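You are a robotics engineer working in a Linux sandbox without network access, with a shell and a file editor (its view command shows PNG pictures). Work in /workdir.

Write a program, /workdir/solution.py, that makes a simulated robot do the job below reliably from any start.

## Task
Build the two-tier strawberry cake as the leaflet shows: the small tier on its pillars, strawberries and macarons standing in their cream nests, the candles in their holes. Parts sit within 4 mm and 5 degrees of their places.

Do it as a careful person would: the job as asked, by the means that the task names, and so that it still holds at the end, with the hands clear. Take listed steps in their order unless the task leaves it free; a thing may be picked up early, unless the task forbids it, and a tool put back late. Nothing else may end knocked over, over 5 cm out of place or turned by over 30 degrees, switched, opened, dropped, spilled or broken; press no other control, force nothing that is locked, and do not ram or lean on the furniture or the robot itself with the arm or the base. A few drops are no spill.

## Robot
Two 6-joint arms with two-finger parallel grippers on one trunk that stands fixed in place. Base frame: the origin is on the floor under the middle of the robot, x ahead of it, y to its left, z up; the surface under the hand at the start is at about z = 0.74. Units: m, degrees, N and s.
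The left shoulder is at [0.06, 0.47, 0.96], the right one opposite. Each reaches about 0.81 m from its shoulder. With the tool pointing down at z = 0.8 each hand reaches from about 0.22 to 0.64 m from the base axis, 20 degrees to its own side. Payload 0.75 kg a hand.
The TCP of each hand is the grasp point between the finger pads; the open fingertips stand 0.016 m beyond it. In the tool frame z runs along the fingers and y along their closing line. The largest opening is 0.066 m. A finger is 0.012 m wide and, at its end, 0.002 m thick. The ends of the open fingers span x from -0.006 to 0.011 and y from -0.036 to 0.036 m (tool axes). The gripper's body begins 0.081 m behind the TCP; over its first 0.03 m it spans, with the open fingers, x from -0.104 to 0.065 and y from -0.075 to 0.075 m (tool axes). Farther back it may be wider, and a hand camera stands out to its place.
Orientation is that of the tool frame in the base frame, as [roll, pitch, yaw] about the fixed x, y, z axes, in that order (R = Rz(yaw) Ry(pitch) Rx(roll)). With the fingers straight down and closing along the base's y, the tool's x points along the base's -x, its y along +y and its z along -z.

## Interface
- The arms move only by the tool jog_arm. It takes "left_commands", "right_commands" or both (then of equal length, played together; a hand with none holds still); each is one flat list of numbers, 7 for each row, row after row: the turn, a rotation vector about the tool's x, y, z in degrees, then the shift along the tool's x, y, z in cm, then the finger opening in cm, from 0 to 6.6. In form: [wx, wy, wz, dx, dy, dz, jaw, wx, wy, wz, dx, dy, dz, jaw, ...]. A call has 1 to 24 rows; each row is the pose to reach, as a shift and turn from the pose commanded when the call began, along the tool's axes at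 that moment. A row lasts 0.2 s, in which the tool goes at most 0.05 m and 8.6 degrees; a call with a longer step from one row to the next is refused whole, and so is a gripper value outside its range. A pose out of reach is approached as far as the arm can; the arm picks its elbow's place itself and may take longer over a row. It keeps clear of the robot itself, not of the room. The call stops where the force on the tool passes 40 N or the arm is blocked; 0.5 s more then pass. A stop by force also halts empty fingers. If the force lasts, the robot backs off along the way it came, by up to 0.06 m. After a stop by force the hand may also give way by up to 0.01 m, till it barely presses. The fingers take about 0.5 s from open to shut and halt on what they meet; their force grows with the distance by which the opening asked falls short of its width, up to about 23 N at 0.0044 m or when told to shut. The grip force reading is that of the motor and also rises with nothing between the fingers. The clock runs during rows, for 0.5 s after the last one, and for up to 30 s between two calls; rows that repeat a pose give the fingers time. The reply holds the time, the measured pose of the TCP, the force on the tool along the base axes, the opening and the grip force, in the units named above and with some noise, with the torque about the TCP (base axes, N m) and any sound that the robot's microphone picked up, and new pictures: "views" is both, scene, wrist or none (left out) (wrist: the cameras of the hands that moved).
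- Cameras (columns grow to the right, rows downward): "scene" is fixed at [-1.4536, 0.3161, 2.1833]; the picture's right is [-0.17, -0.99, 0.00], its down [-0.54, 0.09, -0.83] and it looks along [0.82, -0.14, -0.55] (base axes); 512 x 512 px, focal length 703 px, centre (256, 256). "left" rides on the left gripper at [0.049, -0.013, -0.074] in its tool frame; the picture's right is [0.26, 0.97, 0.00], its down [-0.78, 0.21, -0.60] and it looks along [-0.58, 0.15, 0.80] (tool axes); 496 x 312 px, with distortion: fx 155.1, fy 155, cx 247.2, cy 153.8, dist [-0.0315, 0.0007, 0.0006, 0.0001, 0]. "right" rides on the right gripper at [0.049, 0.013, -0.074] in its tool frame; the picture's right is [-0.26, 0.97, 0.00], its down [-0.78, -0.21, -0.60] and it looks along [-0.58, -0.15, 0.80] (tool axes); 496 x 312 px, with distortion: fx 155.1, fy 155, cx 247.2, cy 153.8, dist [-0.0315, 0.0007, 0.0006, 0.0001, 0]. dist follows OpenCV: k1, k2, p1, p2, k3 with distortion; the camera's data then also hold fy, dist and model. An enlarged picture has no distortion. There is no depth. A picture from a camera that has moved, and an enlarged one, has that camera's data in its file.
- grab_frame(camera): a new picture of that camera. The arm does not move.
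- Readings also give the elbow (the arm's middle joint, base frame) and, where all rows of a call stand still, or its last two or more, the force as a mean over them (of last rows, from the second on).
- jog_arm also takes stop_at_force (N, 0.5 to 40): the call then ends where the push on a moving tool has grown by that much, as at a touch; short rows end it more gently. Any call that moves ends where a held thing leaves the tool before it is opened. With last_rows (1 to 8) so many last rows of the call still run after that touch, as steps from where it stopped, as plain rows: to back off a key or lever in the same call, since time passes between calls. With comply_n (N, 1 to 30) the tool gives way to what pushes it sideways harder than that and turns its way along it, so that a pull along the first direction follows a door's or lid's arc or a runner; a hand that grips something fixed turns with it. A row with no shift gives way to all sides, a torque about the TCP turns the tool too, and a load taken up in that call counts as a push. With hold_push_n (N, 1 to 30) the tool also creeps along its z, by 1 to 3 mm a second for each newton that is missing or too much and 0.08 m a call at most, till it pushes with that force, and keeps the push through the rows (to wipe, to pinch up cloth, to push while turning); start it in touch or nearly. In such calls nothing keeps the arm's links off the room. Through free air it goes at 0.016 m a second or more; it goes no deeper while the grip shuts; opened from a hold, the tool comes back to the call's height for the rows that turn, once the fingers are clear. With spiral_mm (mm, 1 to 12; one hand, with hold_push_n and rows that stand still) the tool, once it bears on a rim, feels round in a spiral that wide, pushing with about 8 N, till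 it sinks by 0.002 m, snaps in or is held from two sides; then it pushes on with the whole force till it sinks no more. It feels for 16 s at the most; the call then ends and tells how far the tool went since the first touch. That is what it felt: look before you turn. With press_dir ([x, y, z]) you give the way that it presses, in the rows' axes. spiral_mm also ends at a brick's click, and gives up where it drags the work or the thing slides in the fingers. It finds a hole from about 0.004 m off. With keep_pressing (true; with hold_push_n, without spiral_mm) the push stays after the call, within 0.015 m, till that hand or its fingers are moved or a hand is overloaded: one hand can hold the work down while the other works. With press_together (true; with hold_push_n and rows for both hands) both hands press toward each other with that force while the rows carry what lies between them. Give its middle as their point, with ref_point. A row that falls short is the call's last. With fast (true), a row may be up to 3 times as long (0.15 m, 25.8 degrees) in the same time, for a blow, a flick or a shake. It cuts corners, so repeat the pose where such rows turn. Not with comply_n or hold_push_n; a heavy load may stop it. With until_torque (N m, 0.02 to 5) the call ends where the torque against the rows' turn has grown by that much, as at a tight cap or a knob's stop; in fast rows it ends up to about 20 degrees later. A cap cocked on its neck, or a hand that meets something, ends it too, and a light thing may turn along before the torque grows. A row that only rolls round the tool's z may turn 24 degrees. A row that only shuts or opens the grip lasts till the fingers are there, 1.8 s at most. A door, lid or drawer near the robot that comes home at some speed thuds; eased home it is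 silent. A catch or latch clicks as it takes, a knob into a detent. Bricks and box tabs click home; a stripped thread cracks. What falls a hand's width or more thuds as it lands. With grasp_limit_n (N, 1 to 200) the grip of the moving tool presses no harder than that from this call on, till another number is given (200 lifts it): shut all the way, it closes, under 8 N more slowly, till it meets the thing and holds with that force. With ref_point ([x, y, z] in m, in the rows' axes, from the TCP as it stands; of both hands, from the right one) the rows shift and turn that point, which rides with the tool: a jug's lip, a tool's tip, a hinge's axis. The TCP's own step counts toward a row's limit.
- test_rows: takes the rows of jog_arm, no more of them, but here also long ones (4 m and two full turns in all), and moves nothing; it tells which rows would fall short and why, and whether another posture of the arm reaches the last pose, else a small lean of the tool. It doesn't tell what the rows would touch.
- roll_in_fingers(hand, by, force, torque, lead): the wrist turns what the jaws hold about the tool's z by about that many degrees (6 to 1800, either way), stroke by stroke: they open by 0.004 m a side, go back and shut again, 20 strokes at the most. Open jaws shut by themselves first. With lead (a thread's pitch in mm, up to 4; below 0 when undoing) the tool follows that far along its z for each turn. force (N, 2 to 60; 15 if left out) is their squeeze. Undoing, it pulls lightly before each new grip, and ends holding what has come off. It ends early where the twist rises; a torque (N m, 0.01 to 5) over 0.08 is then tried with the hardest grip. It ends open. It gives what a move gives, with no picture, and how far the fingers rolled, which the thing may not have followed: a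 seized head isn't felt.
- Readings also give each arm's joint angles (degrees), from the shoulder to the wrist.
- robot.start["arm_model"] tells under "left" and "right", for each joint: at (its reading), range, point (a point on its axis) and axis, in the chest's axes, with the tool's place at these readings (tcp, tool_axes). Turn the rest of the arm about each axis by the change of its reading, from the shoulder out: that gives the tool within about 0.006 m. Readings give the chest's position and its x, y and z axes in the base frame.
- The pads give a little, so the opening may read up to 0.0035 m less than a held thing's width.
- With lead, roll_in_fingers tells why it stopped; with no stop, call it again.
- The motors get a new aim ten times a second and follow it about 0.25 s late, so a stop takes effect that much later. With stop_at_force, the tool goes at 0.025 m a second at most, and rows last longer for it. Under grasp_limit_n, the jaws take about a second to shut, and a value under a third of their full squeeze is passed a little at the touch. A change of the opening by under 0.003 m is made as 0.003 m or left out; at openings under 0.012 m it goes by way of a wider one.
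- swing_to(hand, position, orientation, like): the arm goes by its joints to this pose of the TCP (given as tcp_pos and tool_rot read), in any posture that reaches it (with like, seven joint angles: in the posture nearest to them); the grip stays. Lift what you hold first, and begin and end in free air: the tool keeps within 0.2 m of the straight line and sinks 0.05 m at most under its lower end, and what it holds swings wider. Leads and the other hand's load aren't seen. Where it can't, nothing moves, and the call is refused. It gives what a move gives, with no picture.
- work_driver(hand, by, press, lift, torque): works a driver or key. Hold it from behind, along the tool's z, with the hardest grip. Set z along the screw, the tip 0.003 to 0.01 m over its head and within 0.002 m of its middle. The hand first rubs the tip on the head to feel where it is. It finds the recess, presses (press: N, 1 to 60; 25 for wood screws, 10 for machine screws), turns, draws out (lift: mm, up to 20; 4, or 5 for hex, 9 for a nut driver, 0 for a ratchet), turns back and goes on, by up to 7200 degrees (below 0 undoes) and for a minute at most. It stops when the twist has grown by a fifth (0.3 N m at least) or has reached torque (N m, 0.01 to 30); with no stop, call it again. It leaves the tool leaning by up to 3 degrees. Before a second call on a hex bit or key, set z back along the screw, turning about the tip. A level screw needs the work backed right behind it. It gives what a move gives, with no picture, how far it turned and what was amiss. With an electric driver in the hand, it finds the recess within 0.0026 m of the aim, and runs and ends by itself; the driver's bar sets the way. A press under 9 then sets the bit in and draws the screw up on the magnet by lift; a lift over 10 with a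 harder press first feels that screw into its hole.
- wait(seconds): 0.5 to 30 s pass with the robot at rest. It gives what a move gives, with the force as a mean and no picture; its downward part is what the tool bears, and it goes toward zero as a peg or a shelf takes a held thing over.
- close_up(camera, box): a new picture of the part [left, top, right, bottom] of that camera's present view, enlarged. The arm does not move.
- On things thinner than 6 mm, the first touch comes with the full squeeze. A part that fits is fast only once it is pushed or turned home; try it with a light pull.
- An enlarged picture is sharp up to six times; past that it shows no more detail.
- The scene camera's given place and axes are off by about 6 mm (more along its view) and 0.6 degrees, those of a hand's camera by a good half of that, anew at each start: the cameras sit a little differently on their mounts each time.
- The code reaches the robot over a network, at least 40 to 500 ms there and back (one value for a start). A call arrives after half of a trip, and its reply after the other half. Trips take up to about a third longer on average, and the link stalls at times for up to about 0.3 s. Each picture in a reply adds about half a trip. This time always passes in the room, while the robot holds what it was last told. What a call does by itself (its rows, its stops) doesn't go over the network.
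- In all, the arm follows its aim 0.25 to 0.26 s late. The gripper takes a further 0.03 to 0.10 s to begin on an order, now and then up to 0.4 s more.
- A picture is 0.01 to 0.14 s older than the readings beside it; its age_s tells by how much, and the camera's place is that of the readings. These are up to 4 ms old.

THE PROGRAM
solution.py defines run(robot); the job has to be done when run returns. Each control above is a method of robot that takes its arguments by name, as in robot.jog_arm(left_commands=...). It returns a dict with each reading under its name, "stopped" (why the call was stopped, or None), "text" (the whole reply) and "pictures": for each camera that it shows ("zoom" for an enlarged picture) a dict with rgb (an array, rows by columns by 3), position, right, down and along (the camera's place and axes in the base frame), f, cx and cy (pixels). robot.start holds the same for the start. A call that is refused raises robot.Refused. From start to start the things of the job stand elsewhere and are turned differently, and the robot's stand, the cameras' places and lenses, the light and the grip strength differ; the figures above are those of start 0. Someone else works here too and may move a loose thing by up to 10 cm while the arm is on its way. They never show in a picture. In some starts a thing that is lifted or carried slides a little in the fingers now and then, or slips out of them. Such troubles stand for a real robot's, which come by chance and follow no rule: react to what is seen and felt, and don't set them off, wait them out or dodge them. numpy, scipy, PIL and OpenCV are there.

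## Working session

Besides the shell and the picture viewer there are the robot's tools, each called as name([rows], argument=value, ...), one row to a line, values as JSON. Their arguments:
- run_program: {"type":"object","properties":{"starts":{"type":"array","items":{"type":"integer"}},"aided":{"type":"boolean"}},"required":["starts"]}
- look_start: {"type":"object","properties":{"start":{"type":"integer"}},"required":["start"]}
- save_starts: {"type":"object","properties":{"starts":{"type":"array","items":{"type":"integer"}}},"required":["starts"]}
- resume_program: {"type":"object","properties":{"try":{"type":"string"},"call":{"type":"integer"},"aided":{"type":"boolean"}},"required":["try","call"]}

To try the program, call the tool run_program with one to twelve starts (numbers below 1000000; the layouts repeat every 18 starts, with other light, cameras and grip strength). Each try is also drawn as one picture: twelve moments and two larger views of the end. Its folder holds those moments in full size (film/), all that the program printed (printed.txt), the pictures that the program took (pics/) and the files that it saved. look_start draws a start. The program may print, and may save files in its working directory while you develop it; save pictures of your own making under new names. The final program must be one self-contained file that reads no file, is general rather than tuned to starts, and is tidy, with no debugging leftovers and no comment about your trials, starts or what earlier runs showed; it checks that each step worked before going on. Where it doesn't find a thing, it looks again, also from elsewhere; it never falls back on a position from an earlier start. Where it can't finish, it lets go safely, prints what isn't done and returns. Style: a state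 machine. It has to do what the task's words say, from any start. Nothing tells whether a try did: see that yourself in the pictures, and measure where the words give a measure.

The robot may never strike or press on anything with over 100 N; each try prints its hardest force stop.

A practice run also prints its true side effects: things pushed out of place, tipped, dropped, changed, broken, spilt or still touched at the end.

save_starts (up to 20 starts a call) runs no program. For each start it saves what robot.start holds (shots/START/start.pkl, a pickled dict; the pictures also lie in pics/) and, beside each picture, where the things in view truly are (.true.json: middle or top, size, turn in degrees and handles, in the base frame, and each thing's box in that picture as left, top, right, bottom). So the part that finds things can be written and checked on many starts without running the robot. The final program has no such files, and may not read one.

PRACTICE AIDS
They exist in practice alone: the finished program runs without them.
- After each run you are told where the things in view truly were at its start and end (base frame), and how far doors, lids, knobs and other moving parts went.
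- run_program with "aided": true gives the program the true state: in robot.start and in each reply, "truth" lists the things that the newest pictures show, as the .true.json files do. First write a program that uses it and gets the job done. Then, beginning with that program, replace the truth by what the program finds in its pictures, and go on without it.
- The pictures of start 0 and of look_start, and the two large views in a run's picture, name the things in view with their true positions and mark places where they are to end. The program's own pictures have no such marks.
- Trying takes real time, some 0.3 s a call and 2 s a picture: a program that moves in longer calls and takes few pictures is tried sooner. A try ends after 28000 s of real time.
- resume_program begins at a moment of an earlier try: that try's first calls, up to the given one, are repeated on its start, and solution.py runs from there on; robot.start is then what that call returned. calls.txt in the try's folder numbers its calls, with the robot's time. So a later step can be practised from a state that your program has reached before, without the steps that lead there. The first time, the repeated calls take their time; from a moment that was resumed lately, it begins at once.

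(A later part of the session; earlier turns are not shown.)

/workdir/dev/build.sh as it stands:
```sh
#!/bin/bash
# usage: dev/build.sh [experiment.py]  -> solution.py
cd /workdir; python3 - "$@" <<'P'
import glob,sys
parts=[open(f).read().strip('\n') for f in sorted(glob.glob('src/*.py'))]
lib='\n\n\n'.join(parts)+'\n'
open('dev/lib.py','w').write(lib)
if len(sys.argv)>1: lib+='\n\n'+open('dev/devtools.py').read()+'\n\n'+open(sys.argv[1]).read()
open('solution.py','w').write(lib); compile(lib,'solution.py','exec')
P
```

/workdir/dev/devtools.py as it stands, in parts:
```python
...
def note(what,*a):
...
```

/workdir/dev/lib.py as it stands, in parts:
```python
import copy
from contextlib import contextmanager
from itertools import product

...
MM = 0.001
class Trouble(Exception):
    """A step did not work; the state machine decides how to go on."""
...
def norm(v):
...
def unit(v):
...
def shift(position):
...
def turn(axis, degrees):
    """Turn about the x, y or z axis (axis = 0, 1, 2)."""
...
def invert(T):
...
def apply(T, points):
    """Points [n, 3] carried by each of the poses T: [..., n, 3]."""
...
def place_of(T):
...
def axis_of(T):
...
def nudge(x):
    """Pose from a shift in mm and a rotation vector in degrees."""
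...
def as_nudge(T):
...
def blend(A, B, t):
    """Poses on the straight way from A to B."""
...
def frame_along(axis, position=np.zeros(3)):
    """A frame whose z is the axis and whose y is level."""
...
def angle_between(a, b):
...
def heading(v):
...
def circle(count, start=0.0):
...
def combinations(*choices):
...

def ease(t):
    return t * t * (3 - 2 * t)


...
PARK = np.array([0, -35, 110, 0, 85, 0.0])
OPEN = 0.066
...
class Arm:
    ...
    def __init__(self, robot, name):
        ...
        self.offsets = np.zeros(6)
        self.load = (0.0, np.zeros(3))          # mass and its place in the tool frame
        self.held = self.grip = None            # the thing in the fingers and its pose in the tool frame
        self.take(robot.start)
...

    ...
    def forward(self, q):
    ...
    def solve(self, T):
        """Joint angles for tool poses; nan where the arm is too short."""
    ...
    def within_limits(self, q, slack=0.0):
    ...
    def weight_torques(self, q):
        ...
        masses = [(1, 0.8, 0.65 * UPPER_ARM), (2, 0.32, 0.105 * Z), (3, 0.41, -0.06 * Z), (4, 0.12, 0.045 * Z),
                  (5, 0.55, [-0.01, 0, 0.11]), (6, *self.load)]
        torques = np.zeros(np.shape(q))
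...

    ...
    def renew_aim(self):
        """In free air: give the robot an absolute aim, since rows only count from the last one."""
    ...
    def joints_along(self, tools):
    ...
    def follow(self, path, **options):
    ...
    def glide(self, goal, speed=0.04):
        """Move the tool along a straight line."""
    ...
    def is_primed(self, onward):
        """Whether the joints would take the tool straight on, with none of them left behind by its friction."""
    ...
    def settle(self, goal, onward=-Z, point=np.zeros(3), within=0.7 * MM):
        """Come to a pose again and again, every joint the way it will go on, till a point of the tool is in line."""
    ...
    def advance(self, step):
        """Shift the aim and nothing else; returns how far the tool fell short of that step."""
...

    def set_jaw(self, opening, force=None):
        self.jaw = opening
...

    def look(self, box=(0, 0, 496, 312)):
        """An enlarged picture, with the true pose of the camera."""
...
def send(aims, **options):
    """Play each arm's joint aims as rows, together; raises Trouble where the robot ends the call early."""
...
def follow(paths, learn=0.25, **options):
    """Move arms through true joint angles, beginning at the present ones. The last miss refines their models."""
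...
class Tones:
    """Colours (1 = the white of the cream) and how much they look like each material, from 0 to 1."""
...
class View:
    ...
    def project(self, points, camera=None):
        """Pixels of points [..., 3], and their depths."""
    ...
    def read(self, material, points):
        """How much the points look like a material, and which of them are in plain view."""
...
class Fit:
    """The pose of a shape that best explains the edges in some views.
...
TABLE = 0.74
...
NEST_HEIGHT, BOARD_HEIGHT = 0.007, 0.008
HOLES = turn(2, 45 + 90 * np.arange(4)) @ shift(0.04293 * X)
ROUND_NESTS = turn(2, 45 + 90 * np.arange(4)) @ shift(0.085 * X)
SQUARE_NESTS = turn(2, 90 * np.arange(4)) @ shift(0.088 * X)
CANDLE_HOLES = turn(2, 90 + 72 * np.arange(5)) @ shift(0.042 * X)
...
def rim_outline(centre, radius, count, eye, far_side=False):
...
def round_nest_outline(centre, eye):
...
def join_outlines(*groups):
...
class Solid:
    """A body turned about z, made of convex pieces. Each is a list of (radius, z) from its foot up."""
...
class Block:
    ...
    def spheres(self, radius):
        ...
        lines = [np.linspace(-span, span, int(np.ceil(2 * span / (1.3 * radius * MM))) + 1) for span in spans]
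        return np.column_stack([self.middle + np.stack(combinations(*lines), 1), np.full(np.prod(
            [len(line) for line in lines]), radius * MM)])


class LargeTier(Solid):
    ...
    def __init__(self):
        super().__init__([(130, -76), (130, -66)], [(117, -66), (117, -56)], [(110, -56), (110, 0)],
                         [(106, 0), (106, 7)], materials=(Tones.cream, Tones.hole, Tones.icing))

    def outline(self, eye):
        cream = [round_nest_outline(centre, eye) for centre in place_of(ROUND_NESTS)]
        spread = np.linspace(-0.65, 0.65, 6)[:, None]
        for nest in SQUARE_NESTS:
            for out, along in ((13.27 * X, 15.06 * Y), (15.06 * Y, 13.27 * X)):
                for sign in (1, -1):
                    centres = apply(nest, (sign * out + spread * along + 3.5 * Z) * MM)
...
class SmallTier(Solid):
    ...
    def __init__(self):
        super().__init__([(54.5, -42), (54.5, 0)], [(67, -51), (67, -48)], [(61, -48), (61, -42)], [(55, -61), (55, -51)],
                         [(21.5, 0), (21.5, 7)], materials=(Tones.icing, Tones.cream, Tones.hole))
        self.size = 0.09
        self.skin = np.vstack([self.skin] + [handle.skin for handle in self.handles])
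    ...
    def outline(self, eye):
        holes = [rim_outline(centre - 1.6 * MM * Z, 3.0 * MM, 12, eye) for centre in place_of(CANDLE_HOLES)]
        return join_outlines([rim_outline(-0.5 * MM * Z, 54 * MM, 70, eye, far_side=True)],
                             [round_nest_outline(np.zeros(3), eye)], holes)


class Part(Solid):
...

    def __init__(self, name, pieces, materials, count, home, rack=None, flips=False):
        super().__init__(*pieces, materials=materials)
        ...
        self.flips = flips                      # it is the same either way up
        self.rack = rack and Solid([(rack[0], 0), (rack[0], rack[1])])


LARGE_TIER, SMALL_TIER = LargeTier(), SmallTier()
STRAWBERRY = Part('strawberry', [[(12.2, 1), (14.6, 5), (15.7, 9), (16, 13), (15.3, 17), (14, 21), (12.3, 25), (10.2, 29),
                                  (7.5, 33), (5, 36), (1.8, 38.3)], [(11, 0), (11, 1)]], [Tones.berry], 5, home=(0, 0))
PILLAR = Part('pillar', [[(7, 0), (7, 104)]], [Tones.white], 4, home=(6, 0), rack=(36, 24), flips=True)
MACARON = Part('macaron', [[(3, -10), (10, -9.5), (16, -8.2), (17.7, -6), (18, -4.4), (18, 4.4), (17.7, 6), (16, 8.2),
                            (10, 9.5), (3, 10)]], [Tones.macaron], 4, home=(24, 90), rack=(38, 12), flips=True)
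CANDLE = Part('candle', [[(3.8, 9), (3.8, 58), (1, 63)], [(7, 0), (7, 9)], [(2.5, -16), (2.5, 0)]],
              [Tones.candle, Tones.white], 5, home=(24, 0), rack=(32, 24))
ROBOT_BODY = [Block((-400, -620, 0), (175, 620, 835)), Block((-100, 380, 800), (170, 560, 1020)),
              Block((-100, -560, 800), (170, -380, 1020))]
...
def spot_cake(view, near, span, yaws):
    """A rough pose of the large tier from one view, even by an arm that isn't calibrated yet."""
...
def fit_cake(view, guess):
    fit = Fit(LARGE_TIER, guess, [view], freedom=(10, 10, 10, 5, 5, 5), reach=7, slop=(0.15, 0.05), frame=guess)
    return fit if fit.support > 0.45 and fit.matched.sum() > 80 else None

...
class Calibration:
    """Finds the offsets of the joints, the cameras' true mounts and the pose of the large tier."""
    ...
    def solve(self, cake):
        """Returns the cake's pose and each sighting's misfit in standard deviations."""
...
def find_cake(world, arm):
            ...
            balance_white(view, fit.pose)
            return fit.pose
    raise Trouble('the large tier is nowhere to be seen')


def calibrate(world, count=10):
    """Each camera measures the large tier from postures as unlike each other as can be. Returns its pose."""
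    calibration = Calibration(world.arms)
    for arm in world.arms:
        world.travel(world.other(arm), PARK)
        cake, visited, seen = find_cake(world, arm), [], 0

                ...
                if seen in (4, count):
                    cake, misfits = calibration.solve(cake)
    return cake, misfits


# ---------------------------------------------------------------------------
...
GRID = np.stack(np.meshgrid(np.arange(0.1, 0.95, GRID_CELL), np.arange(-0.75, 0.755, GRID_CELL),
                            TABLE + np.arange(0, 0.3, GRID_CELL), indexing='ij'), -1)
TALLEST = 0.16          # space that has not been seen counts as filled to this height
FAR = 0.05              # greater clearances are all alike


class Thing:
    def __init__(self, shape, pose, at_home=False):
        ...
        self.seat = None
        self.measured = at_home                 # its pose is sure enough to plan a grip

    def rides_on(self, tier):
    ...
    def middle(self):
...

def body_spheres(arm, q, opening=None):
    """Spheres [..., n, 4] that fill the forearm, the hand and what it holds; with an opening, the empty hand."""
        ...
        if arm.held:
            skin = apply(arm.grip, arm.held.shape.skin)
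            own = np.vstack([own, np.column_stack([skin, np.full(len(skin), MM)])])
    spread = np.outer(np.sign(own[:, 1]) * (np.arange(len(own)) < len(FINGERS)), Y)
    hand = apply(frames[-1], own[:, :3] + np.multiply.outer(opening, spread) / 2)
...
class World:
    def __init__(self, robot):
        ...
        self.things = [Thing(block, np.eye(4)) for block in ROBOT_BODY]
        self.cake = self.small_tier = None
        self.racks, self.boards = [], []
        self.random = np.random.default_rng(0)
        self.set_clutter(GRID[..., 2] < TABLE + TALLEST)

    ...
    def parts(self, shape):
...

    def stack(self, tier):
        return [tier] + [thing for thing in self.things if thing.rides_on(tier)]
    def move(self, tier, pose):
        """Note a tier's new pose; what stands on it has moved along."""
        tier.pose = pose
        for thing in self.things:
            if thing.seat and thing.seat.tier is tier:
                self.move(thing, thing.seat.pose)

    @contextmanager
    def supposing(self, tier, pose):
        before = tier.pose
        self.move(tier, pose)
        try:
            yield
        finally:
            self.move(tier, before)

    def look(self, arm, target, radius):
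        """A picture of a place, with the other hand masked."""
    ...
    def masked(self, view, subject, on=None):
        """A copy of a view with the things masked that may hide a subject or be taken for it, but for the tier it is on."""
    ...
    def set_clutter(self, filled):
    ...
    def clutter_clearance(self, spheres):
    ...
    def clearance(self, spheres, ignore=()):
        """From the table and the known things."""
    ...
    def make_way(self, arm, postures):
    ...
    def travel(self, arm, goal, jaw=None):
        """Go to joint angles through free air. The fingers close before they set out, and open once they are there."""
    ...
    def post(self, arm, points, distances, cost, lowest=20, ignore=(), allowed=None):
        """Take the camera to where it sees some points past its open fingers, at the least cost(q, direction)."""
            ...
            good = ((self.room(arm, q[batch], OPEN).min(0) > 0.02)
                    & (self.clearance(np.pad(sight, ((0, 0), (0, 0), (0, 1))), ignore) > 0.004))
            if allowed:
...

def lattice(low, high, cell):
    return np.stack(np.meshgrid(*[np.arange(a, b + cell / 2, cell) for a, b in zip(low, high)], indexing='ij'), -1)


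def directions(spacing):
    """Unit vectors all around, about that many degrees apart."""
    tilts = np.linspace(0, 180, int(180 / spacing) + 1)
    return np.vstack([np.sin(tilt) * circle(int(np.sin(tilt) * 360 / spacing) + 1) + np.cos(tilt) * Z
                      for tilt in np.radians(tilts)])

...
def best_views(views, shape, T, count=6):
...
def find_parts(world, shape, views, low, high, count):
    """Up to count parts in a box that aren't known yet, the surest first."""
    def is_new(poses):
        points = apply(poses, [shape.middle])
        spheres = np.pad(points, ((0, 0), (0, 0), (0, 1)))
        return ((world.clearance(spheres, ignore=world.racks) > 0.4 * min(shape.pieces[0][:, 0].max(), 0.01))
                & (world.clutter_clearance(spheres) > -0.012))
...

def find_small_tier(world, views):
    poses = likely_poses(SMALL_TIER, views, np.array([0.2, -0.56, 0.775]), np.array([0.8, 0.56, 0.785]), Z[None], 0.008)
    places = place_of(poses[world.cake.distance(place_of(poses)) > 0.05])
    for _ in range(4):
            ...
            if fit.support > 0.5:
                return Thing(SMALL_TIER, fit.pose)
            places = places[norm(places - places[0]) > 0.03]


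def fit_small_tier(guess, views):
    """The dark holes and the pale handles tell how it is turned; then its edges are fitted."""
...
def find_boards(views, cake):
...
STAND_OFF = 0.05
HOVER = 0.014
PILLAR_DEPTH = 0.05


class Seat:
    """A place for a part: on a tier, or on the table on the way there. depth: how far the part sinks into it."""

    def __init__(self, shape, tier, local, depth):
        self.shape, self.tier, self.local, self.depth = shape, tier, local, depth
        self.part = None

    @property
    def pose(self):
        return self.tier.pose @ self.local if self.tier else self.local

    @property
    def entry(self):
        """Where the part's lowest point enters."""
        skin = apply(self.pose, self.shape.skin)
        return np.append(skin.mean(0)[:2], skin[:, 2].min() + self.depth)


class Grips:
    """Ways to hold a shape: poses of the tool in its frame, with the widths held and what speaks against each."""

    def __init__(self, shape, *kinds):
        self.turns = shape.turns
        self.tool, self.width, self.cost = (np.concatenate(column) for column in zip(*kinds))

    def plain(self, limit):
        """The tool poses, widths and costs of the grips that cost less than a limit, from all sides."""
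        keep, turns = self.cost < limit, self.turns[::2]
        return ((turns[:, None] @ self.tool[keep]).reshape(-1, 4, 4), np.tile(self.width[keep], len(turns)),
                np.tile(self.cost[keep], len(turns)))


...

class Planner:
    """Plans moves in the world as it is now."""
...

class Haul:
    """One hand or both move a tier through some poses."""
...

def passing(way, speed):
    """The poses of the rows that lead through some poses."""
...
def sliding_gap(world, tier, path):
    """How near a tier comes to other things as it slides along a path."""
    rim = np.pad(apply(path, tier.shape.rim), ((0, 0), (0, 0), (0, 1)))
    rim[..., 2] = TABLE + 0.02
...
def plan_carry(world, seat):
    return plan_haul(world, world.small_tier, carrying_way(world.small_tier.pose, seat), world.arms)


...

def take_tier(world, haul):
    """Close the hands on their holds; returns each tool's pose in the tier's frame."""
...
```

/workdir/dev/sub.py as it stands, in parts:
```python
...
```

View /workdir/dev/m.png

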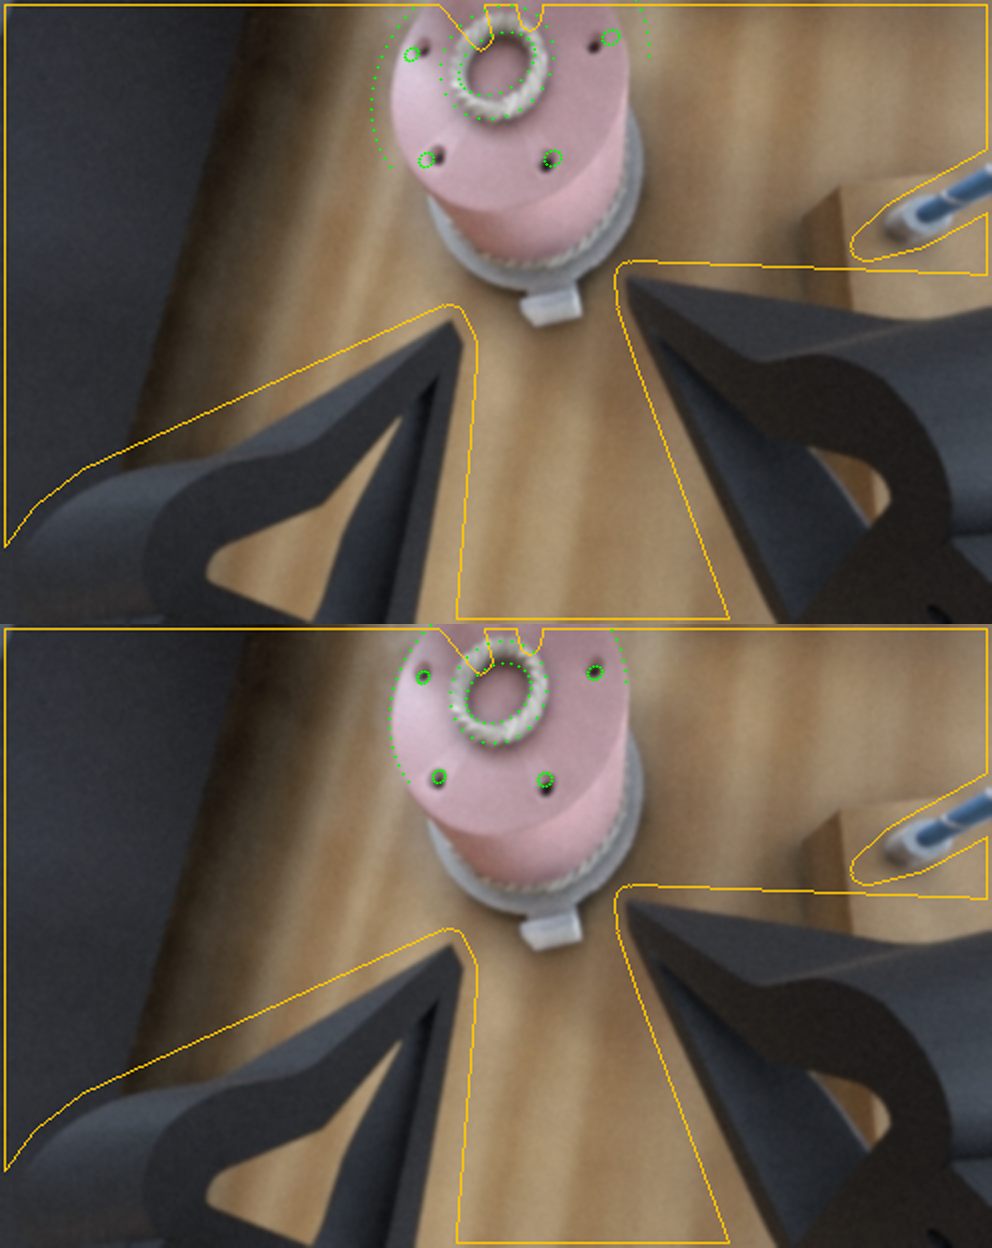

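```bash
cd /workdir/dev; cat > t.py <<'E'
from off import *
w=restore(38,0,'shifted')
F=fits(38,0,'near,small',441,500); T0=F[1][3]
ims=[]
for v,T in((F[3][4][0],T0),(F[0][4][0],F[0][3])):
    im=draw(v,SMALL_TIER,T)
    P=[apply(T,h.skin) for h in SMALL_TIER.handles[:2]]+[apply(T,.067*circle(80)-.048*Z)]+[apply(t.pose,t.shape.skin) for t in w.parts(CANDLE)]+[np.linspace([.175,-.6,.835],[.175,0,.835],100),np.linspace([.175,-.6,.74],[.175,0,.74],100)]
    u,d=v.project(np.vstack(P))
    for x in u[d>0.02]: cv2.circle(im,tuple(np.int32(np.clip(x*2,-9999,9999))),2,(0,0,255),-1)
    ims.append(im[:400])
show(ims,1)
E
python3 t.py; cat ../runs/038_start0/calls.txt | sed -n 464,470p | cut -c1-200
```

```text
464 882.4 s jog_arm
465 884.5 s jog_arm
466 888.4 s jog_arm
467 888.5 s close_up
468 891.6 s jog_arm
469 894.8 s jog_arm
470 897.6 s jog_arm
```

View /workdir/dev/m.png

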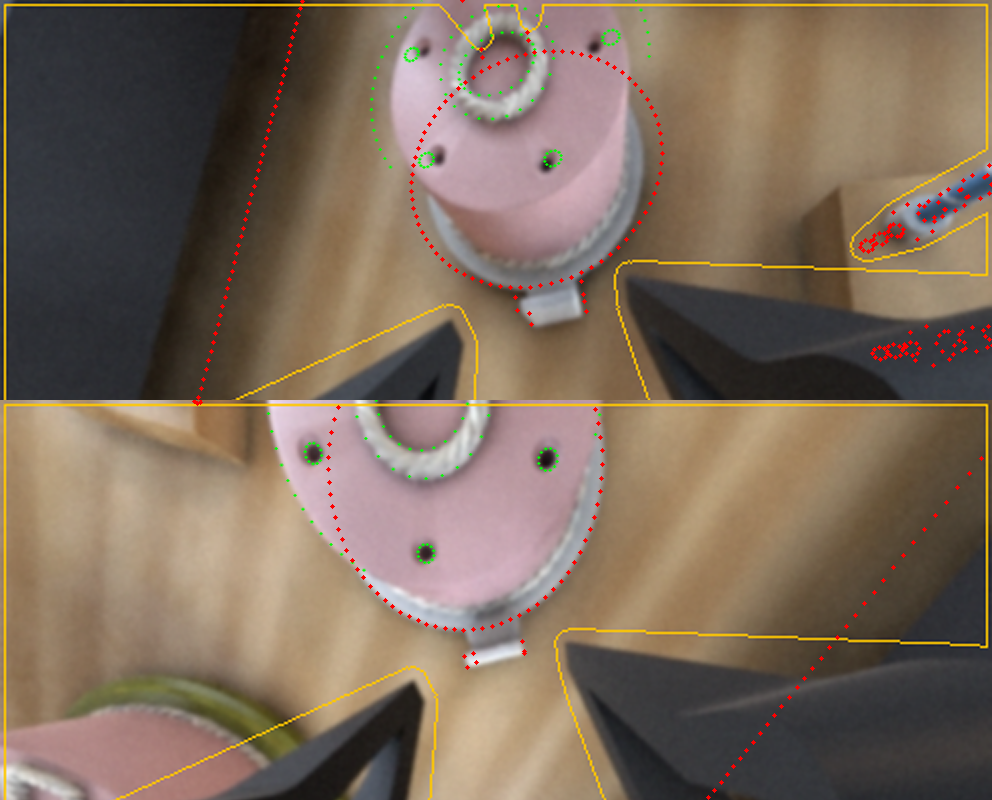

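```bash
cd /workdir/dev; cat > t.py <<'E'
from off import *
log,arms=load(38,0); w=restore(38,0,'shifted'); a=w.arms[1]
F=fits(38,0,'near,small',441,500); T0=F[1][3]; v=F[3][4][0]
f=Fit(SMALL_TIER,T0,[v],(15,15,15,3,3,8),reach=9)
for k in range(3): f=Fit(SMALL_TIER,f.pose,[v],(30,30,30,15,15,15),reach=4); print(f.support,as_nudge(invert(T0)@f.pose))
cam=T0@invert(f.pose)@v.camera; tool=cam@invert(a.mount); print(place_of(tool)*1000,place_of(v.camera@invert(a.mount))*1000,a.solve(tool)-a.offsets, a.solve(v.camera@invert(a.mount))-a.offsets)
c=390
for n,k,r in log[1:]:
    if n in('jog_arm','close_up','swing_to'):
        c+=1
        if c in(466,467): print(r['text'][:900])
E
python3 t.py
```

```text
0.808695652173913 [-20.41  -1.95 -17.83  -0.15   5.52  -1.28]
0.808695652173913 [-20.41  -1.95 -17.83  -0.15   5.53  -1.29]
0.808695652173913 [-20.41  -1.95 -17.83  -0.15   5.53  -1.29]
[ 418.06 -319.43  844.7 ] [ 407.95 -305.34  814.51] [  5.8   25.91 106.92  37.84  67.84  52.58] [  5.85  30.81 109.38  45.28  65.84  45.81]
time_s: 888.4
left_tcp_pos: [0.3324, -0.1312, 0.772]
left_tool_rot: [172.0, 29.0, 99.4]
left_ft_force: [-1.3, 5.4, 2.6]
left_torque: [0.07, 0.1, -0.07]
left_gripper_width: 0.0235
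left_grip_force: 5.6
left_joint angles: [65.8, 58.2, 0.0, 55.8, -1.1, 36.1, -12.1]
left_elbow: [0.177, 0.2089, 1.067]
right_tcp_pos: [0.3954, -0.305, 0.8121]
right_tool_rot: [-175.9, -43.2, 109.4]
right_ft_force: [-5.1, -1.3, 2.6]
right_torque: [0.04, 0.02, 0.17]
right_gripper_width: 0.054
right_grip_force: 0.1
right_joint angles: [6.0, 30.7, 0.0, 109.5, 45.3, 65.7, 45.8]
right_elbow: [0.2631, -0.449, 1.1879]
right joints allow a turn about the tool's z of: [120.0, -220.0]
chest position: [0.0, -0.0001, 0.9599]
chest axes: [[1.0, 0.0, 0.0], [0.0, 1.0, 0.0], [0.0, 0.0, 1.0]]
1.00 times; it has an f, cx and cy of its own
```

```bash
cd /workdir; cp -r src dev/src_v1; python3 - <<'E'
import sys; sys.path.insert(0,'dev')
from sub import sub
sub('10','import copy\nfrom contextlib','import copy\nfrom collections import Counter\nfrom contextlib')
# shapes
sub('40','''        super().__init__([(130, -76), (130, -66)], [(117, -66), (117, -56)], [(110, -56), (110, 0)],
                         [(106, 0), (106, 7)], materials=(Tones.cream, Tones.hole, Tones.icing))
''','''        super().__init__([(130, -76), (130, -66)], [(117, -66), (117, -56)], [(110, -56), (110, 0)],
                         materials=(Tones.cream, Tones.hole, Tones.icing))

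    def distance(self, points):
        radius, angle = norm(points[..., :2]), np.radians((heading(points) + 22.5) % 45 - 22.5)
        beside_nest = np.hypot(radius * np.cos(angle) - 0.0865, radius * np.sin(angle)) - 0.023
        nests = np.hypot(np.maximum(beside_nest, 0), np.maximum(np.abs(points[..., 2]) - NEST_HEIGHT, 0))
        return np.minimum(super().distance(points), nests)
''')
sub('40',"materials=(Tones.icing, Tones.cream, Tones.hole))\n        self.size","materials=(Tones.icing, Tones.cream, Tones.hole, Tones.white))\n        self.size")
sub('40','''        return join_outlines([rim_outline(-0.5 * MM * Z, 54 * MM, 70, eye, far_side=True)],
                             [round_nest_outline(np.zeros(3), eye)], holes)
''','''        plate, normals = rim_outline(-51 * MM * Z, self.radius, 70, eye)
        near = (plate[:, :2] @ eye[:2] > self.radius ** 2) & (np.abs(plate[:, 1]) > 0.028)
        return join_outlines([rim_outline(-0.5 * MM * Z, 54 * MM, 70, eye, far_side=True)],
                             [round_nest_outline(np.zeros(3), eye)], holes, [(plate[near], normals[near])])
''')
sub('40','''    def __init__(self, name, pieces, materials, count, home, rack=None, flips=False):''','''    def __init__(self, name, pieces, materials, count, home, tilts, rack=None, flips=False):''')
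sub('40','''        self.rack = rack and Solid([(rack[0], 0), (rack[0], rack[1])])
''','''        self.rack = rack and Solid([(rack[0], 0), (rack[0], rack[1])])
        rests = np.concatenate([turn(2, np.arange(0, 360, 60 if tilt else 360)) @ turn(1, tilt) for tilt in tilts])
        rests = rests @ shift(-self.middle)     # the ways in which it can stand or lie on the table
        self.rests = shift(-np.outer(apply(rests, np.vstack(self.rings))[..., 2].min(1), Z)) @ rests
''')
sub('40',"[Tones.berry], 5, home=(0, 0))","[Tones.berry], 5,\n                  home=(0, 0), tilts=(0, 115))")
sub('40',"home=(6, 0), rack","home=(6, 0), tilts=(90,), rack")
sub('40',"home=(24, 90), rack","home=(24, 90), tilts=(0,), rack")
sub('40',"home=(24, 0), rack","home=(24, 0), tilts=(93,), rack")
# arm
sub('20','''    def set_jaw(self, opening, force=None):''','''    def relax(self):
        """Stop pushing or pulling."""
        send({self: [self.read_q + self.lead(self.read_q)] * 2})

    def set_jaw(self, opening, force=None):''')
sub('20','''        self.load = (0.0, np.zeros(3))          # mass and its place in the tool frame
''','''        self.load = 0.0                         # kg that hang at the TCP
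''')
sub('20',"(6, *self.load)]","(6, self.load, 0 * Z)]")
# world
sub('55','''        tier.pose = pose
        for thing in self.things:
            if thing.seat and thing.seat.tier is tier:
                self.move(thing, thing.seat.pose)

    @contextmanager
    def supposing(self, tier, pose):
        before = tier.pose
        self.move(tier, pose)
        try:
            yield
        finally:
            self.move(tier, before)
''','''        change = pose @ invert(tier.pose)
        for thing in self.stack(tier)[1:]:
            thing.pose = change @ thing.pose
        tier.pose = pose

    @contextmanager
    def supposing(self, tier, pose):
        before = {thing: thing.pose for thing in self.stack(tier)}
        self.move(tier, pose)
        try:
            yield
        finally:
            for thing in before:
                thing.pose = before[thing]
''')
sub('55','''        self.measured = at_home                 # its pose is sure enough to plan a grip
''','''        self.measured = False                   # its pose is sure enough for a grip
''')
sub('55','''        self.cake = self.small_tier = None
        self.racks, self.boards = [], []
''','''        self.cake = self.small_tier = None
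        self.cake_origin = None                 # where the large tier stood before the robot moved it
        self.racks, self.boards, self.seats = [], [], []
''')
sub('55','''    def stack(self, tier):''','''    def missing(self, shape):
        return shape.count - len(self.parts(shape))

    def forget(self, part):
        self.things.remove(part)
        unseat(part)

    def stack(self, tier):''')
sub('55','''def body_spheres(arm''','''class Seat:
    """A place for a part: on a tier, or on the table on the way there. depth: how far the part sinks into it."""

    def __init__(self, shape, tier, local, depth):
        self.shape, self.tier, self.local, self.depth = shape, tier, local, depth
        self.part = None                        # the part that sits in it as it should

    @property
    def pose(self):
        return self.tier.pose @ self.local if self.tier else self.local

    @property
    def entry(self):
        """Where the part's lowest point enters."""
        skin = apply(self.pose, self.shape.skin)
        return np.append(skin.mean(0)[:2], skin[:, 2].min() + self.depth)

    def fits(self, T):
        """Whether a part at that pose sits as it should."""
        off, lean = SEATED[self.shape]
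        miss = (apply(T, [self.shape.middle]) - apply(self.pose, [self.shape.middle]))[0]
        return norm(miss) < off * MM and 90 - abs(90 - angle_between(axis_of(T), axis_of(self.pose))) < lean


def unseat(part):
    if part.seat and part.seat.part is part:
        part.seat.part = None
    part.seat = None


def body_spheres(arm''')
sub('55','''FAR = 0.05              # greater clearances are all alike
''','''FAR = 0.05              # greater clearances are all alike
SEATED = {PILLAR: (3.2, 4), STRAWBERRY: (3.0, 9), MACARON: (3.0, 6), SMALL_TIER: (3.8, 3), CANDLE: (3.0, 5)}   # mm, degrees
''')
s=open('src/70_planning.py').read()
a=s.index('class Seat'); b=s.index('class Grips'); s=s[:a]+s[b:]
s=s.replace('PILLAR_DEPTH = 0.05\n','')
a=s.index('class Planner')
s=s[:a]+'''def table_stages(world, part):
    """Free spots on the table, near a part and before the robot, with each way in which the part can rest there."""
    points = lattice((0.26, -0.44, TABLE + 0.004), (0.62, 0.44, TABLE + 0.004), 0.02).reshape(-1, 3)
    gaps = [thing.distance(points) for thing in world.things if thing is not part]
    room = np.minimum(np.min(gaps + [world.clutter_clearance(as_spheres(points[:, None]))], 0), 0.09)
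    wishes = part.middle[:2], (0.33, 0), (0.4, 0.25), (0.4, -0.25)
    spots = dict.fromkeys(np.argmax(room - 0.25 * norm(points[:, :2] - wish)) for wish in wishes)
    return [Seat(part.shape, None, shift([*points[k, :2], TABLE]) @ rest, 0) for k in spots for rest in part.shape.rests
            if room[k] > part.shape.size]


class Planner:
    """Plans moves in the world as it is now. It shuns the stances that have failed before."""

    def __init__(self, world, failures):
        self.world, self.failures, self.known = world, failures, {}

    def stances(self, arm, part, T, rise):
        key = arm, T.tobytes(), rise, norm(part.middle - place_of(T)) < 0.2 and part
        if key not in self.known:
            costs, local = best_stances(self.world, arm, Thing(part.shape, T), rise, ignore=(part,))
            for tool in self.failures:
                gap = as_nudge(invert(tool) @ T @ local)
                costs += 3 * (norm(gap[:, :3]) < 25) * (norm(gap[:, 3:]) < 20)
            self.known[key] = costs, local
        return self.known[key]

    def direct(self, part, seat, source=None):
        """The best move of a part to a seat, from where it is or from another seat; None if there is none."""
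        shape, starts, best = part.shape, [source.pose if source else part.pose], None
        if shape.flips:
            starts.append(starts[0] @ shift(2 * shape.middle) @ turn(0, 180))
        for arm, start in product(self.world.arms, starts):
            place_costs, places = self.stances(arm, part, seat.pose, seat.depth + HOVER)
            if np.isfinite(place_costs).any():
                pick_costs, picks = self.stances(arm, part, start, source.depth + HOVER if source else rise_from(part))
                costs = GRIPS[shape].cost + pick_costs + place_costs
                k = np.argmin(costs)
                if costs[k] < cost_of(best):
                    best = Move(costs[k], arm, part, seat, start, picks[k], places[k], GRIPS[shape].width[k])
        return best

    def staged(self, part, seat, stages):
        """The first move of the best way to a seat that leads over one or two stages, with the cost of the whole way."""
        last = {stage: cost_of(self.direct(part, seat, stage)) for stage in stages}
        good = sorted((stage for stage in stages if last[stage] < np.inf), key=last.get)[:8]
        moves = [move for move in (self.direct(part, stage) for stage in stages if stage is not part.seat) if move]
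        for move in moves:
            detours = [cost_of(self.direct(part, stage, move.seat)) + REGRIP + last[stage] for stage in good]
            move.cost += REGRIP + min([last[move.seat], *detours])
        return min((move for move in moves if move.cost < np.inf), key=cost_of, default=None)


def cost_of(plan):
    return plan.cost if plan else np.inf
'''
s=s.replace('HOVER = 0.014\n','HOVER = 0.014\nREGRIP = 4              # what it costs to set a part down on its way\n')
open('src/70_planning.py','w').write(s)
sub('10','''def ease(t):''','''def lattice(low, high, cell):
    return np.stack(np.meshgrid(*[np.arange(a, b + cell / 2, cell) for a, b in zip(low, high)], indexing='ij'), -1)


def as_spheres(points, radius=0.0):
    return np.concatenate([points, np.full(points.shape[:-1] + (1,), radius)], -1)


def ease(t):''')
sub('60','''def lattice(low, high, cell):
    return np.stack(np.meshgrid(*[np.arange(a, b + cell / 2, cell) for a, b in zip(low, high)], indexing='ij'), -1)


''','')
sub('60','''        points = apply(poses, [shape.middle])
        spheres = np.pad(points, ((0, 0), (0, 0), (0, 1)))
''','''        spheres = as_spheres(apply(poses, [shape.middle]))
''')
sub('55',"self.clearance(np.pad(sight, ((0, 0), (0, 0), (0, 1))), ignore)","self.clearance(as_spheres(sight), ignore)")
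sub('55','''            skin = apply(arm.grip, arm.held.shape.skin)
            own = np.vstack([own, np.column_stack([skin, np.full(len(skin), MM)])])
''','''            own = np.vstack([own, as_spheres(apply(arm.grip, arm.held.shape.skin), MM)])
''')
sub('40','''        return np.column_stack([self.middle + np.stack(combinations(*lines), 1), np.full(np.prod(
            [len(line) for line in lines]), radius * MM)])
''','''        return as_spheres(self.middle + np.stack(combinations(*lines), 1), radius * MM)
''')
sub('85',"rim = np.pad(apply(path, tier.shape.rim), ((0, 0), (0, 0), (0, 1)))","rim = as_spheres(apply(path, tier.shape.rim))")
E
cat > src/65_looking.py <<'E'
# ---------------------------------------------------------------------------
# Looking round the table and over the cake
# ---------------------------------------------------------------------------

PARTS = STRAWBERRY, MACARON, CANDLE, PILLAR
BENCH = np.array([[0.2, -0.56, 0.745], [0.8, 0.56, 0.81]])
SURVEY = [(0.33, 0.05, 60), (0.62, 0.08, 120), (0.7, 0.25, 170), (0.68, 0.48, 200), (0.45, 0.5, 250), (0.45, 0.28, 0),
          (0.3, 0.35, 300), (0.55, 0.35, 110)]      # x, y and the bearing of the camera, for the left arm


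class Astray(Trouble):
    """A thing is not where it was believed to be."""

    def __init__(self, thing):
        super().__init__(f'the {thing.shape.name} is not where it was')
        self.thing = thing


def nearest_arm(world, point):
    return min(world.arms, key=lambda arm: norm(point - arm.shoulder))


def wide_views(world, arm, target, direction):
    world.travel(world.other(arm), PARK)
    world.post(arm, target, (0.3, 0.38), lambda q, side: norm(side - direction) + norm(q - PARK) / 400, lowest=35,
               ignore=world.things)
    return [arm.look((0, 0, 260, 164)), arm.look((236, 0, 496, 164))]


def survey(world, veer):
    """Pictures of the whole table, from bearings turned by veer. Finds the small tier and what stands in the way."""
    views = []
    for arm in world.arms[::-1]:
        for x, y, bearing in SURVEY:
            mirror = np.array([1, arm.side, 1])
            views += wide_views(world, arm, mirror * [x, y, TABLE], mirror * unit(circle(1, bearing + veer)[0] + 1.5 * Z))
    if world.small_tier is None:
        world.small_tier = Thing(SMALL_TIER, find_small_tier(world, views))
        world.things.append(world.small_tier)
    if not world.boards:
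        world.boards = find_boards(views, world.cake)
        world.things += world.boards
    inner = (np.abs(GRID[:, :, 0, 0] - 0.44) < 0.2) & (np.abs(GRID[:, :, 0, 1]) < 0.43)
    for attempt in range(5):
        filled = carve_clutter(views, world.things[len(ROBOT_BODY):])
        for tier in (world.cake, world.small_tier):
            filled &= norm((GRID - tier.middle)[..., :2]) > tier.shape.radius + 0.015
        labels, count = ndimage.label(filled.any(2) & inner)
        if count == 0 or attempt == 4:
            break
        spot = GRID[:, :, 0][labels == 1 + attempt % count].mean(0)
        views += wide_views(world, nearest_arm(world, spot), spot, unit(circle(1, 180 + 100 * attempt)[0] + 2 * Z))
    world.set_clutter(filled)
    return views


def add_part(world, part):
    """Note a part that was found, with the rack or the seat that it stands in."""
    world.things.append(part)
    part.measured = part.at_home and bool(part.shape.rack)
    if part.measured and all(norm((rack.middle - part.middle)[:2]) > 0.015 for rack in world.racks):
        world.racks.append(Thing(part.shape.rack, shift([*part.middle[:2], TABLE])))
        world.things.append(world.racks[-1])
    for seat in world.seats:
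        if seat.shape is part.shape and not seat.part and Thing(seat.shape, seat.pose).distance(part.middle) < 0:
            part.seat, seat.part = seat, part if seat.fits(part.pose) else None


def lookouts(world, arm, target, radius, count, ignore=(), lowest=20):
    """Takes a camera to one side of a place after another, as unlike each other as the arm can manage."""
    points, sides = target + np.vstack([0 * Z, np.clip(radius - 0.04, 0, 0.08) * circle(4)]), [Z]

    def cost(q, side):
        apart = np.minimum(angle_between(side[:, None], np.array(sides)).min(1), 60)
        return norm(q - arm.q) / 400 + np.abs(side[:, 2] - 0.55) / 2 - apart / 40

    world.travel(world.other(arm), PARK)
    for _ in range(count):
        world.post(arm, points, (0.13 + radius, 0.2 + radius), cost, lowest, ignore)
        sides.append(unit(place_of(arm.tool @ arm.mount) - target))
        yield arm


def close_views(world, target, radius, count, ignore=(), lowest=20):
    arm = nearest_arm(world, target)
    return [world.look(arm, target, radius) for _ in lookouts(world, arm, target, radius, count, ignore, lowest)]


def seek_parts(world, shapes, near, span):
    """Look for missing parts within span of a point; returns the ones found."""
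    if span < 0.05:
        views = close_views(world, near, span + shapes[0].size, 3, ignore=world.racks)
    else:
        views = close_views(world, near, span + 0.02, 4, ignore=world.things, lowest=42)
    tops = [place_of(tier.pose)[2] for tier in (world.cake, world.small_tier) if tier.distance(near) < span]
    low, high = np.append(near[:2] - span, TABLE + 0.004), np.append(near[:2] + span, max([TABLE + 0.025, *tops]) + 0.045)
    found = []
    for shape in shapes:
        for part in find_parts(world, shape, views, low, high, 1 if span < 0.05 else world.missing(shape)):
            add_part(world, part)
            found.append(part)
    return found


def anchor(world, arm, tier, point):
    """The correction of a hand's pose that makes its camera see a tier, about a point, where it is known to be."""
    for _ in range(2):
        view = world.masked(world.look(arm, (point + place_of(tier.pose)) / 2, 0.075), tier)
        fit = Fit(tier.shape, tier.pose, [view], (2, 2, 1.5, 0.4, 0.4, 0.6), reach=4, slop=(0.05, 0.02), frame=tier.pose)
        note('anchor ' + arm.name, fit, tier.pose)
        if fit.shown.sum() < 25:
            return np.eye(4)
        if fit.support > 0.45:
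            return tier.pose @ invert(fit.pose)
    raise Astray(tier)


def anchored_view(world, arm, seat, thing):
    """A picture of a thing in or over a seat, with the camera's pose as seen from the seat's tier."""
    view = world.look(arm, thing.middle, thing.shape.size + 0.014)
    view.camera = anchor(world, arm, seat.tier, seat.entry) @ view.camera
    return view


def locate_cake(world, arm):
    """Measure the large tier anew; returns how far it is from where it was believed to be."""
    cake, before = world.cake, place_of(world.cake.pose)
    for _ in lookouts(world, arm, before, 0.13, 4, ignore=world.things, lowest=60):
        view = world.look(arm, before, 0.14)
        fit = fit_cake(world.masked(view, cake), cake.pose)
        if not fit:
            yaws = heading(cake.pose[:3, 0]) + np.arange(-44, 45, 4)
            guess = spot_cake(world.look(arm, before, 0.24), before, 0.12, yaws)
            with world.supposing(cake, guess):
                fit = fit_cake(world.masked(world.look(arm, place_of(guess), 0.14), cake), guess)
        if fit:
            note('cake', fit, cake.pose)
            world.move(cake, shift([*place_of(fit.pose)[:2], before[2]]) @ turn(2, heading(fit.pose[:3, 0])))
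            return place_of(cake.pose) - before
    raise Trouble('the large tier cannot be made out')


def locate_small_tier(world):
    """Measure the small tier on the table anew: where it is believed to be, or farther and farther round there."""
    tier = world.small_tier
    guess, views = shift([*tier.middle[:2], TABLE - SMALL_TIER.foot]) @ turn(2, heading(tier.pose[:3, 0])), []
    for radius, count in ((0.1, 2), (0.18, 3), (0.2, 3)):
        views += close_views(world, place_of(guess), radius, count, ignore=world.things, lowest=50)
        fit = fit_small_tier(guess, views)
        note('small', fit, guess)
        if fit.support > 0.65 and norm(place_of(fit.pose) - place_of(guess)) < 0.03:
            unseat(tier)
            tier.pose = fit.pose
            return
        if len(views) > 2:
            guess = find_small_tier(world, views)
    raise Trouble('the small tier cannot be made out')


def fit_in_seat(world, part, views):
    seat = part.seat
    views = [world.masked(view, part, seat.tier) for view in views]
    if part is world.small_tier:
        return Fit(part.shape, part.pose, views, (4, 4, 6, 2, 2, 3), reach=8, slop=(0.3, 0.1))
    return Fit(part.shape, seat.pose, views, (4, 4, 4, 6, 6, 6), reach=5, floor=seat.entry[2] + MM, slop=(0.3, 0.1))


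def check_seat(world, part, views):
    """Judge a part in its seat by some views; in doubt, by more from other sides. Returns whether it sits well."""
    seat, fit = part.seat, views and fit_in_seat(world, part, views)
    note('seat', fit, seat.pose)
    if not (fit and fit.support > 0.55 and seat.fits(fit.pose)):
        arm = nearest_arm(world, part.middle)
        sides = lookouts(world, arm, part.middle + 0.01 * Z, part.shape.size, 3, ignore=(part, seat.tier), lowest=25)
        fit = fit_in_seat(world, part, [anchored_view(world, arm, seat, part) for _ in sides])
        note('seat again', fit, seat.pose)
    if fit.support < 0.5:
        raise Astray(part)
    seat.part = part if seat.fits(fit.pose) else None
    if part is world.small_tier or not seat.part:
        world.move(part, fit.pose)
    return bool(seat.part)


def inspect_cake(world):
    """Look the cake over from all sides and judge every part on it."""
    cake, views = world.cake, []
    tiers = [tier for tier in (cake, world.small_tier) if tier is cake or tier.seat]
    for arm in world.arms:
        for _ in lookouts(world, arm, place_of(cake.pose) + 0.03 * Z, 0.11, 2, ignore=world.things, lowest=30):
            for tier in tiers:
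                view = world.look(arm, place_of(tier.pose) + 0.02 * Z, tier.shape.radius)
                view.camera = anchor(world, arm, tier, place_of(tier.pose)) @ view.camera
                views.append((tier, view))
    for part in world.stack(cake)[1:]:
        if part.shape is not PILLAR or len(tiers) == 1:
            check_seat(world, part, best_views([view for tier, view in views if tier is part.seat.tier], part.shape, part.pose))
E
cat > src/80_handling.py <<'E'
# ---------------------------------------------------------------------------
# Taking a part, and setting it into its seat under the eyes of both hands
# ---------------------------------------------------------------------------

SQUEEZE = {STRAWBERRY: 4, MACARON: 4, CANDLE: 6, PILLAR: 9, SMALL_TIER: 7}     # N
EMPTY = 0.003           # shut fingers with less than this between them hold nothing


def come_near(world, move):
    """Bring the open hand before a part, and measure the part once more from there."""
    arm, part, fits = move.arm, move.part, []
    world.travel(arm, move.postures[0], min(move.width + 2 * SPARE, OPEN))
    while len(fits) < 2 and not any(fit.support > 0.7 for fit in fits):
        view = world.masked(world.look(arm, part.middle, part.shape.size + 0.012), part, part.seat and part.seat.tier)
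        fits.append(Fit(part.shape, move.part_pose, [view], (2, 2, 1, 0.7, 0.7, 1.5), reach=5, floor=floor_of(part)))
        note('near', fits[-1], move.part_pose)
    fit = max(fits, key=lambda fit: fit.support)
    if fit.support < 0.45 or fit.moved > 0.008:
        raise Astray(part)
    move.part_pose = fit.pose


def floor_of(part):
    """The height below which a part is hidden in its seat or rack."""
    if part.seat:
        return part.seat.entry[2] + MM
    return TABLE + part.shape.rack.top if part.at_home and part.shape.rack else 0


def close_on(move):
    arm, part, goal = move.arm, move.part, move.part_pose @ move.pick
    back = way_back(goal)
    before = shift(0.028 * back) @ goal
    arm.jaw = move.width + SPARE
    for within in (1.0, 0.7, 0.6):
        arm.glide(before)
        arm.settle(before, -back, PAD, within * MM)
        arm.advance(-back * (arm.miss(goal, PAD) @ -back))
        miss = arm.miss(goal, PAD) @ goal[:3, :3]
        note('take', miss / MM)
        if np.all(np.abs(miss) < np.array([3, 2, 3.5]) * MM):
            break
    arm.set_jaw(0, SQUEEZE[part.shape])
    note('width', arm.width, move.width)
    if not -0.006 < arm.width - move.width < 0.004 or arm.width < EMPTY:
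        raise Astray(part)


def withdraw(arm, tool):
    """Open the fingers and take them away from about that pose."""
    arm.load = 0.0
    arm.set_jaw(min(arm.width + SPARE + 0.002, OPEN))
    arm.glide(shift(STAND_OFF * way_back(tool) + max(-arm.miss(tool)[2], 0) / 2 * Z) @ tool)


def lift(move):
    arm, part = move.arm, move.part
    rise, arm.held, arm.grip = rise_from(part), part, invert(arm.tool) @ move.part_pose
    arm.grip = shift(-Y * place_of(arm.grip @ move.pick)) @ arm.grip
    unseat(part)
    part.at_home = False
    arm.glide(shift((rise + 0.004) * Z) @ arm.tool, speed=0.03)
    check_hold(move)


def check_hold(move):
    if move.arm.width < max(move.width - 0.009, EMPTY):
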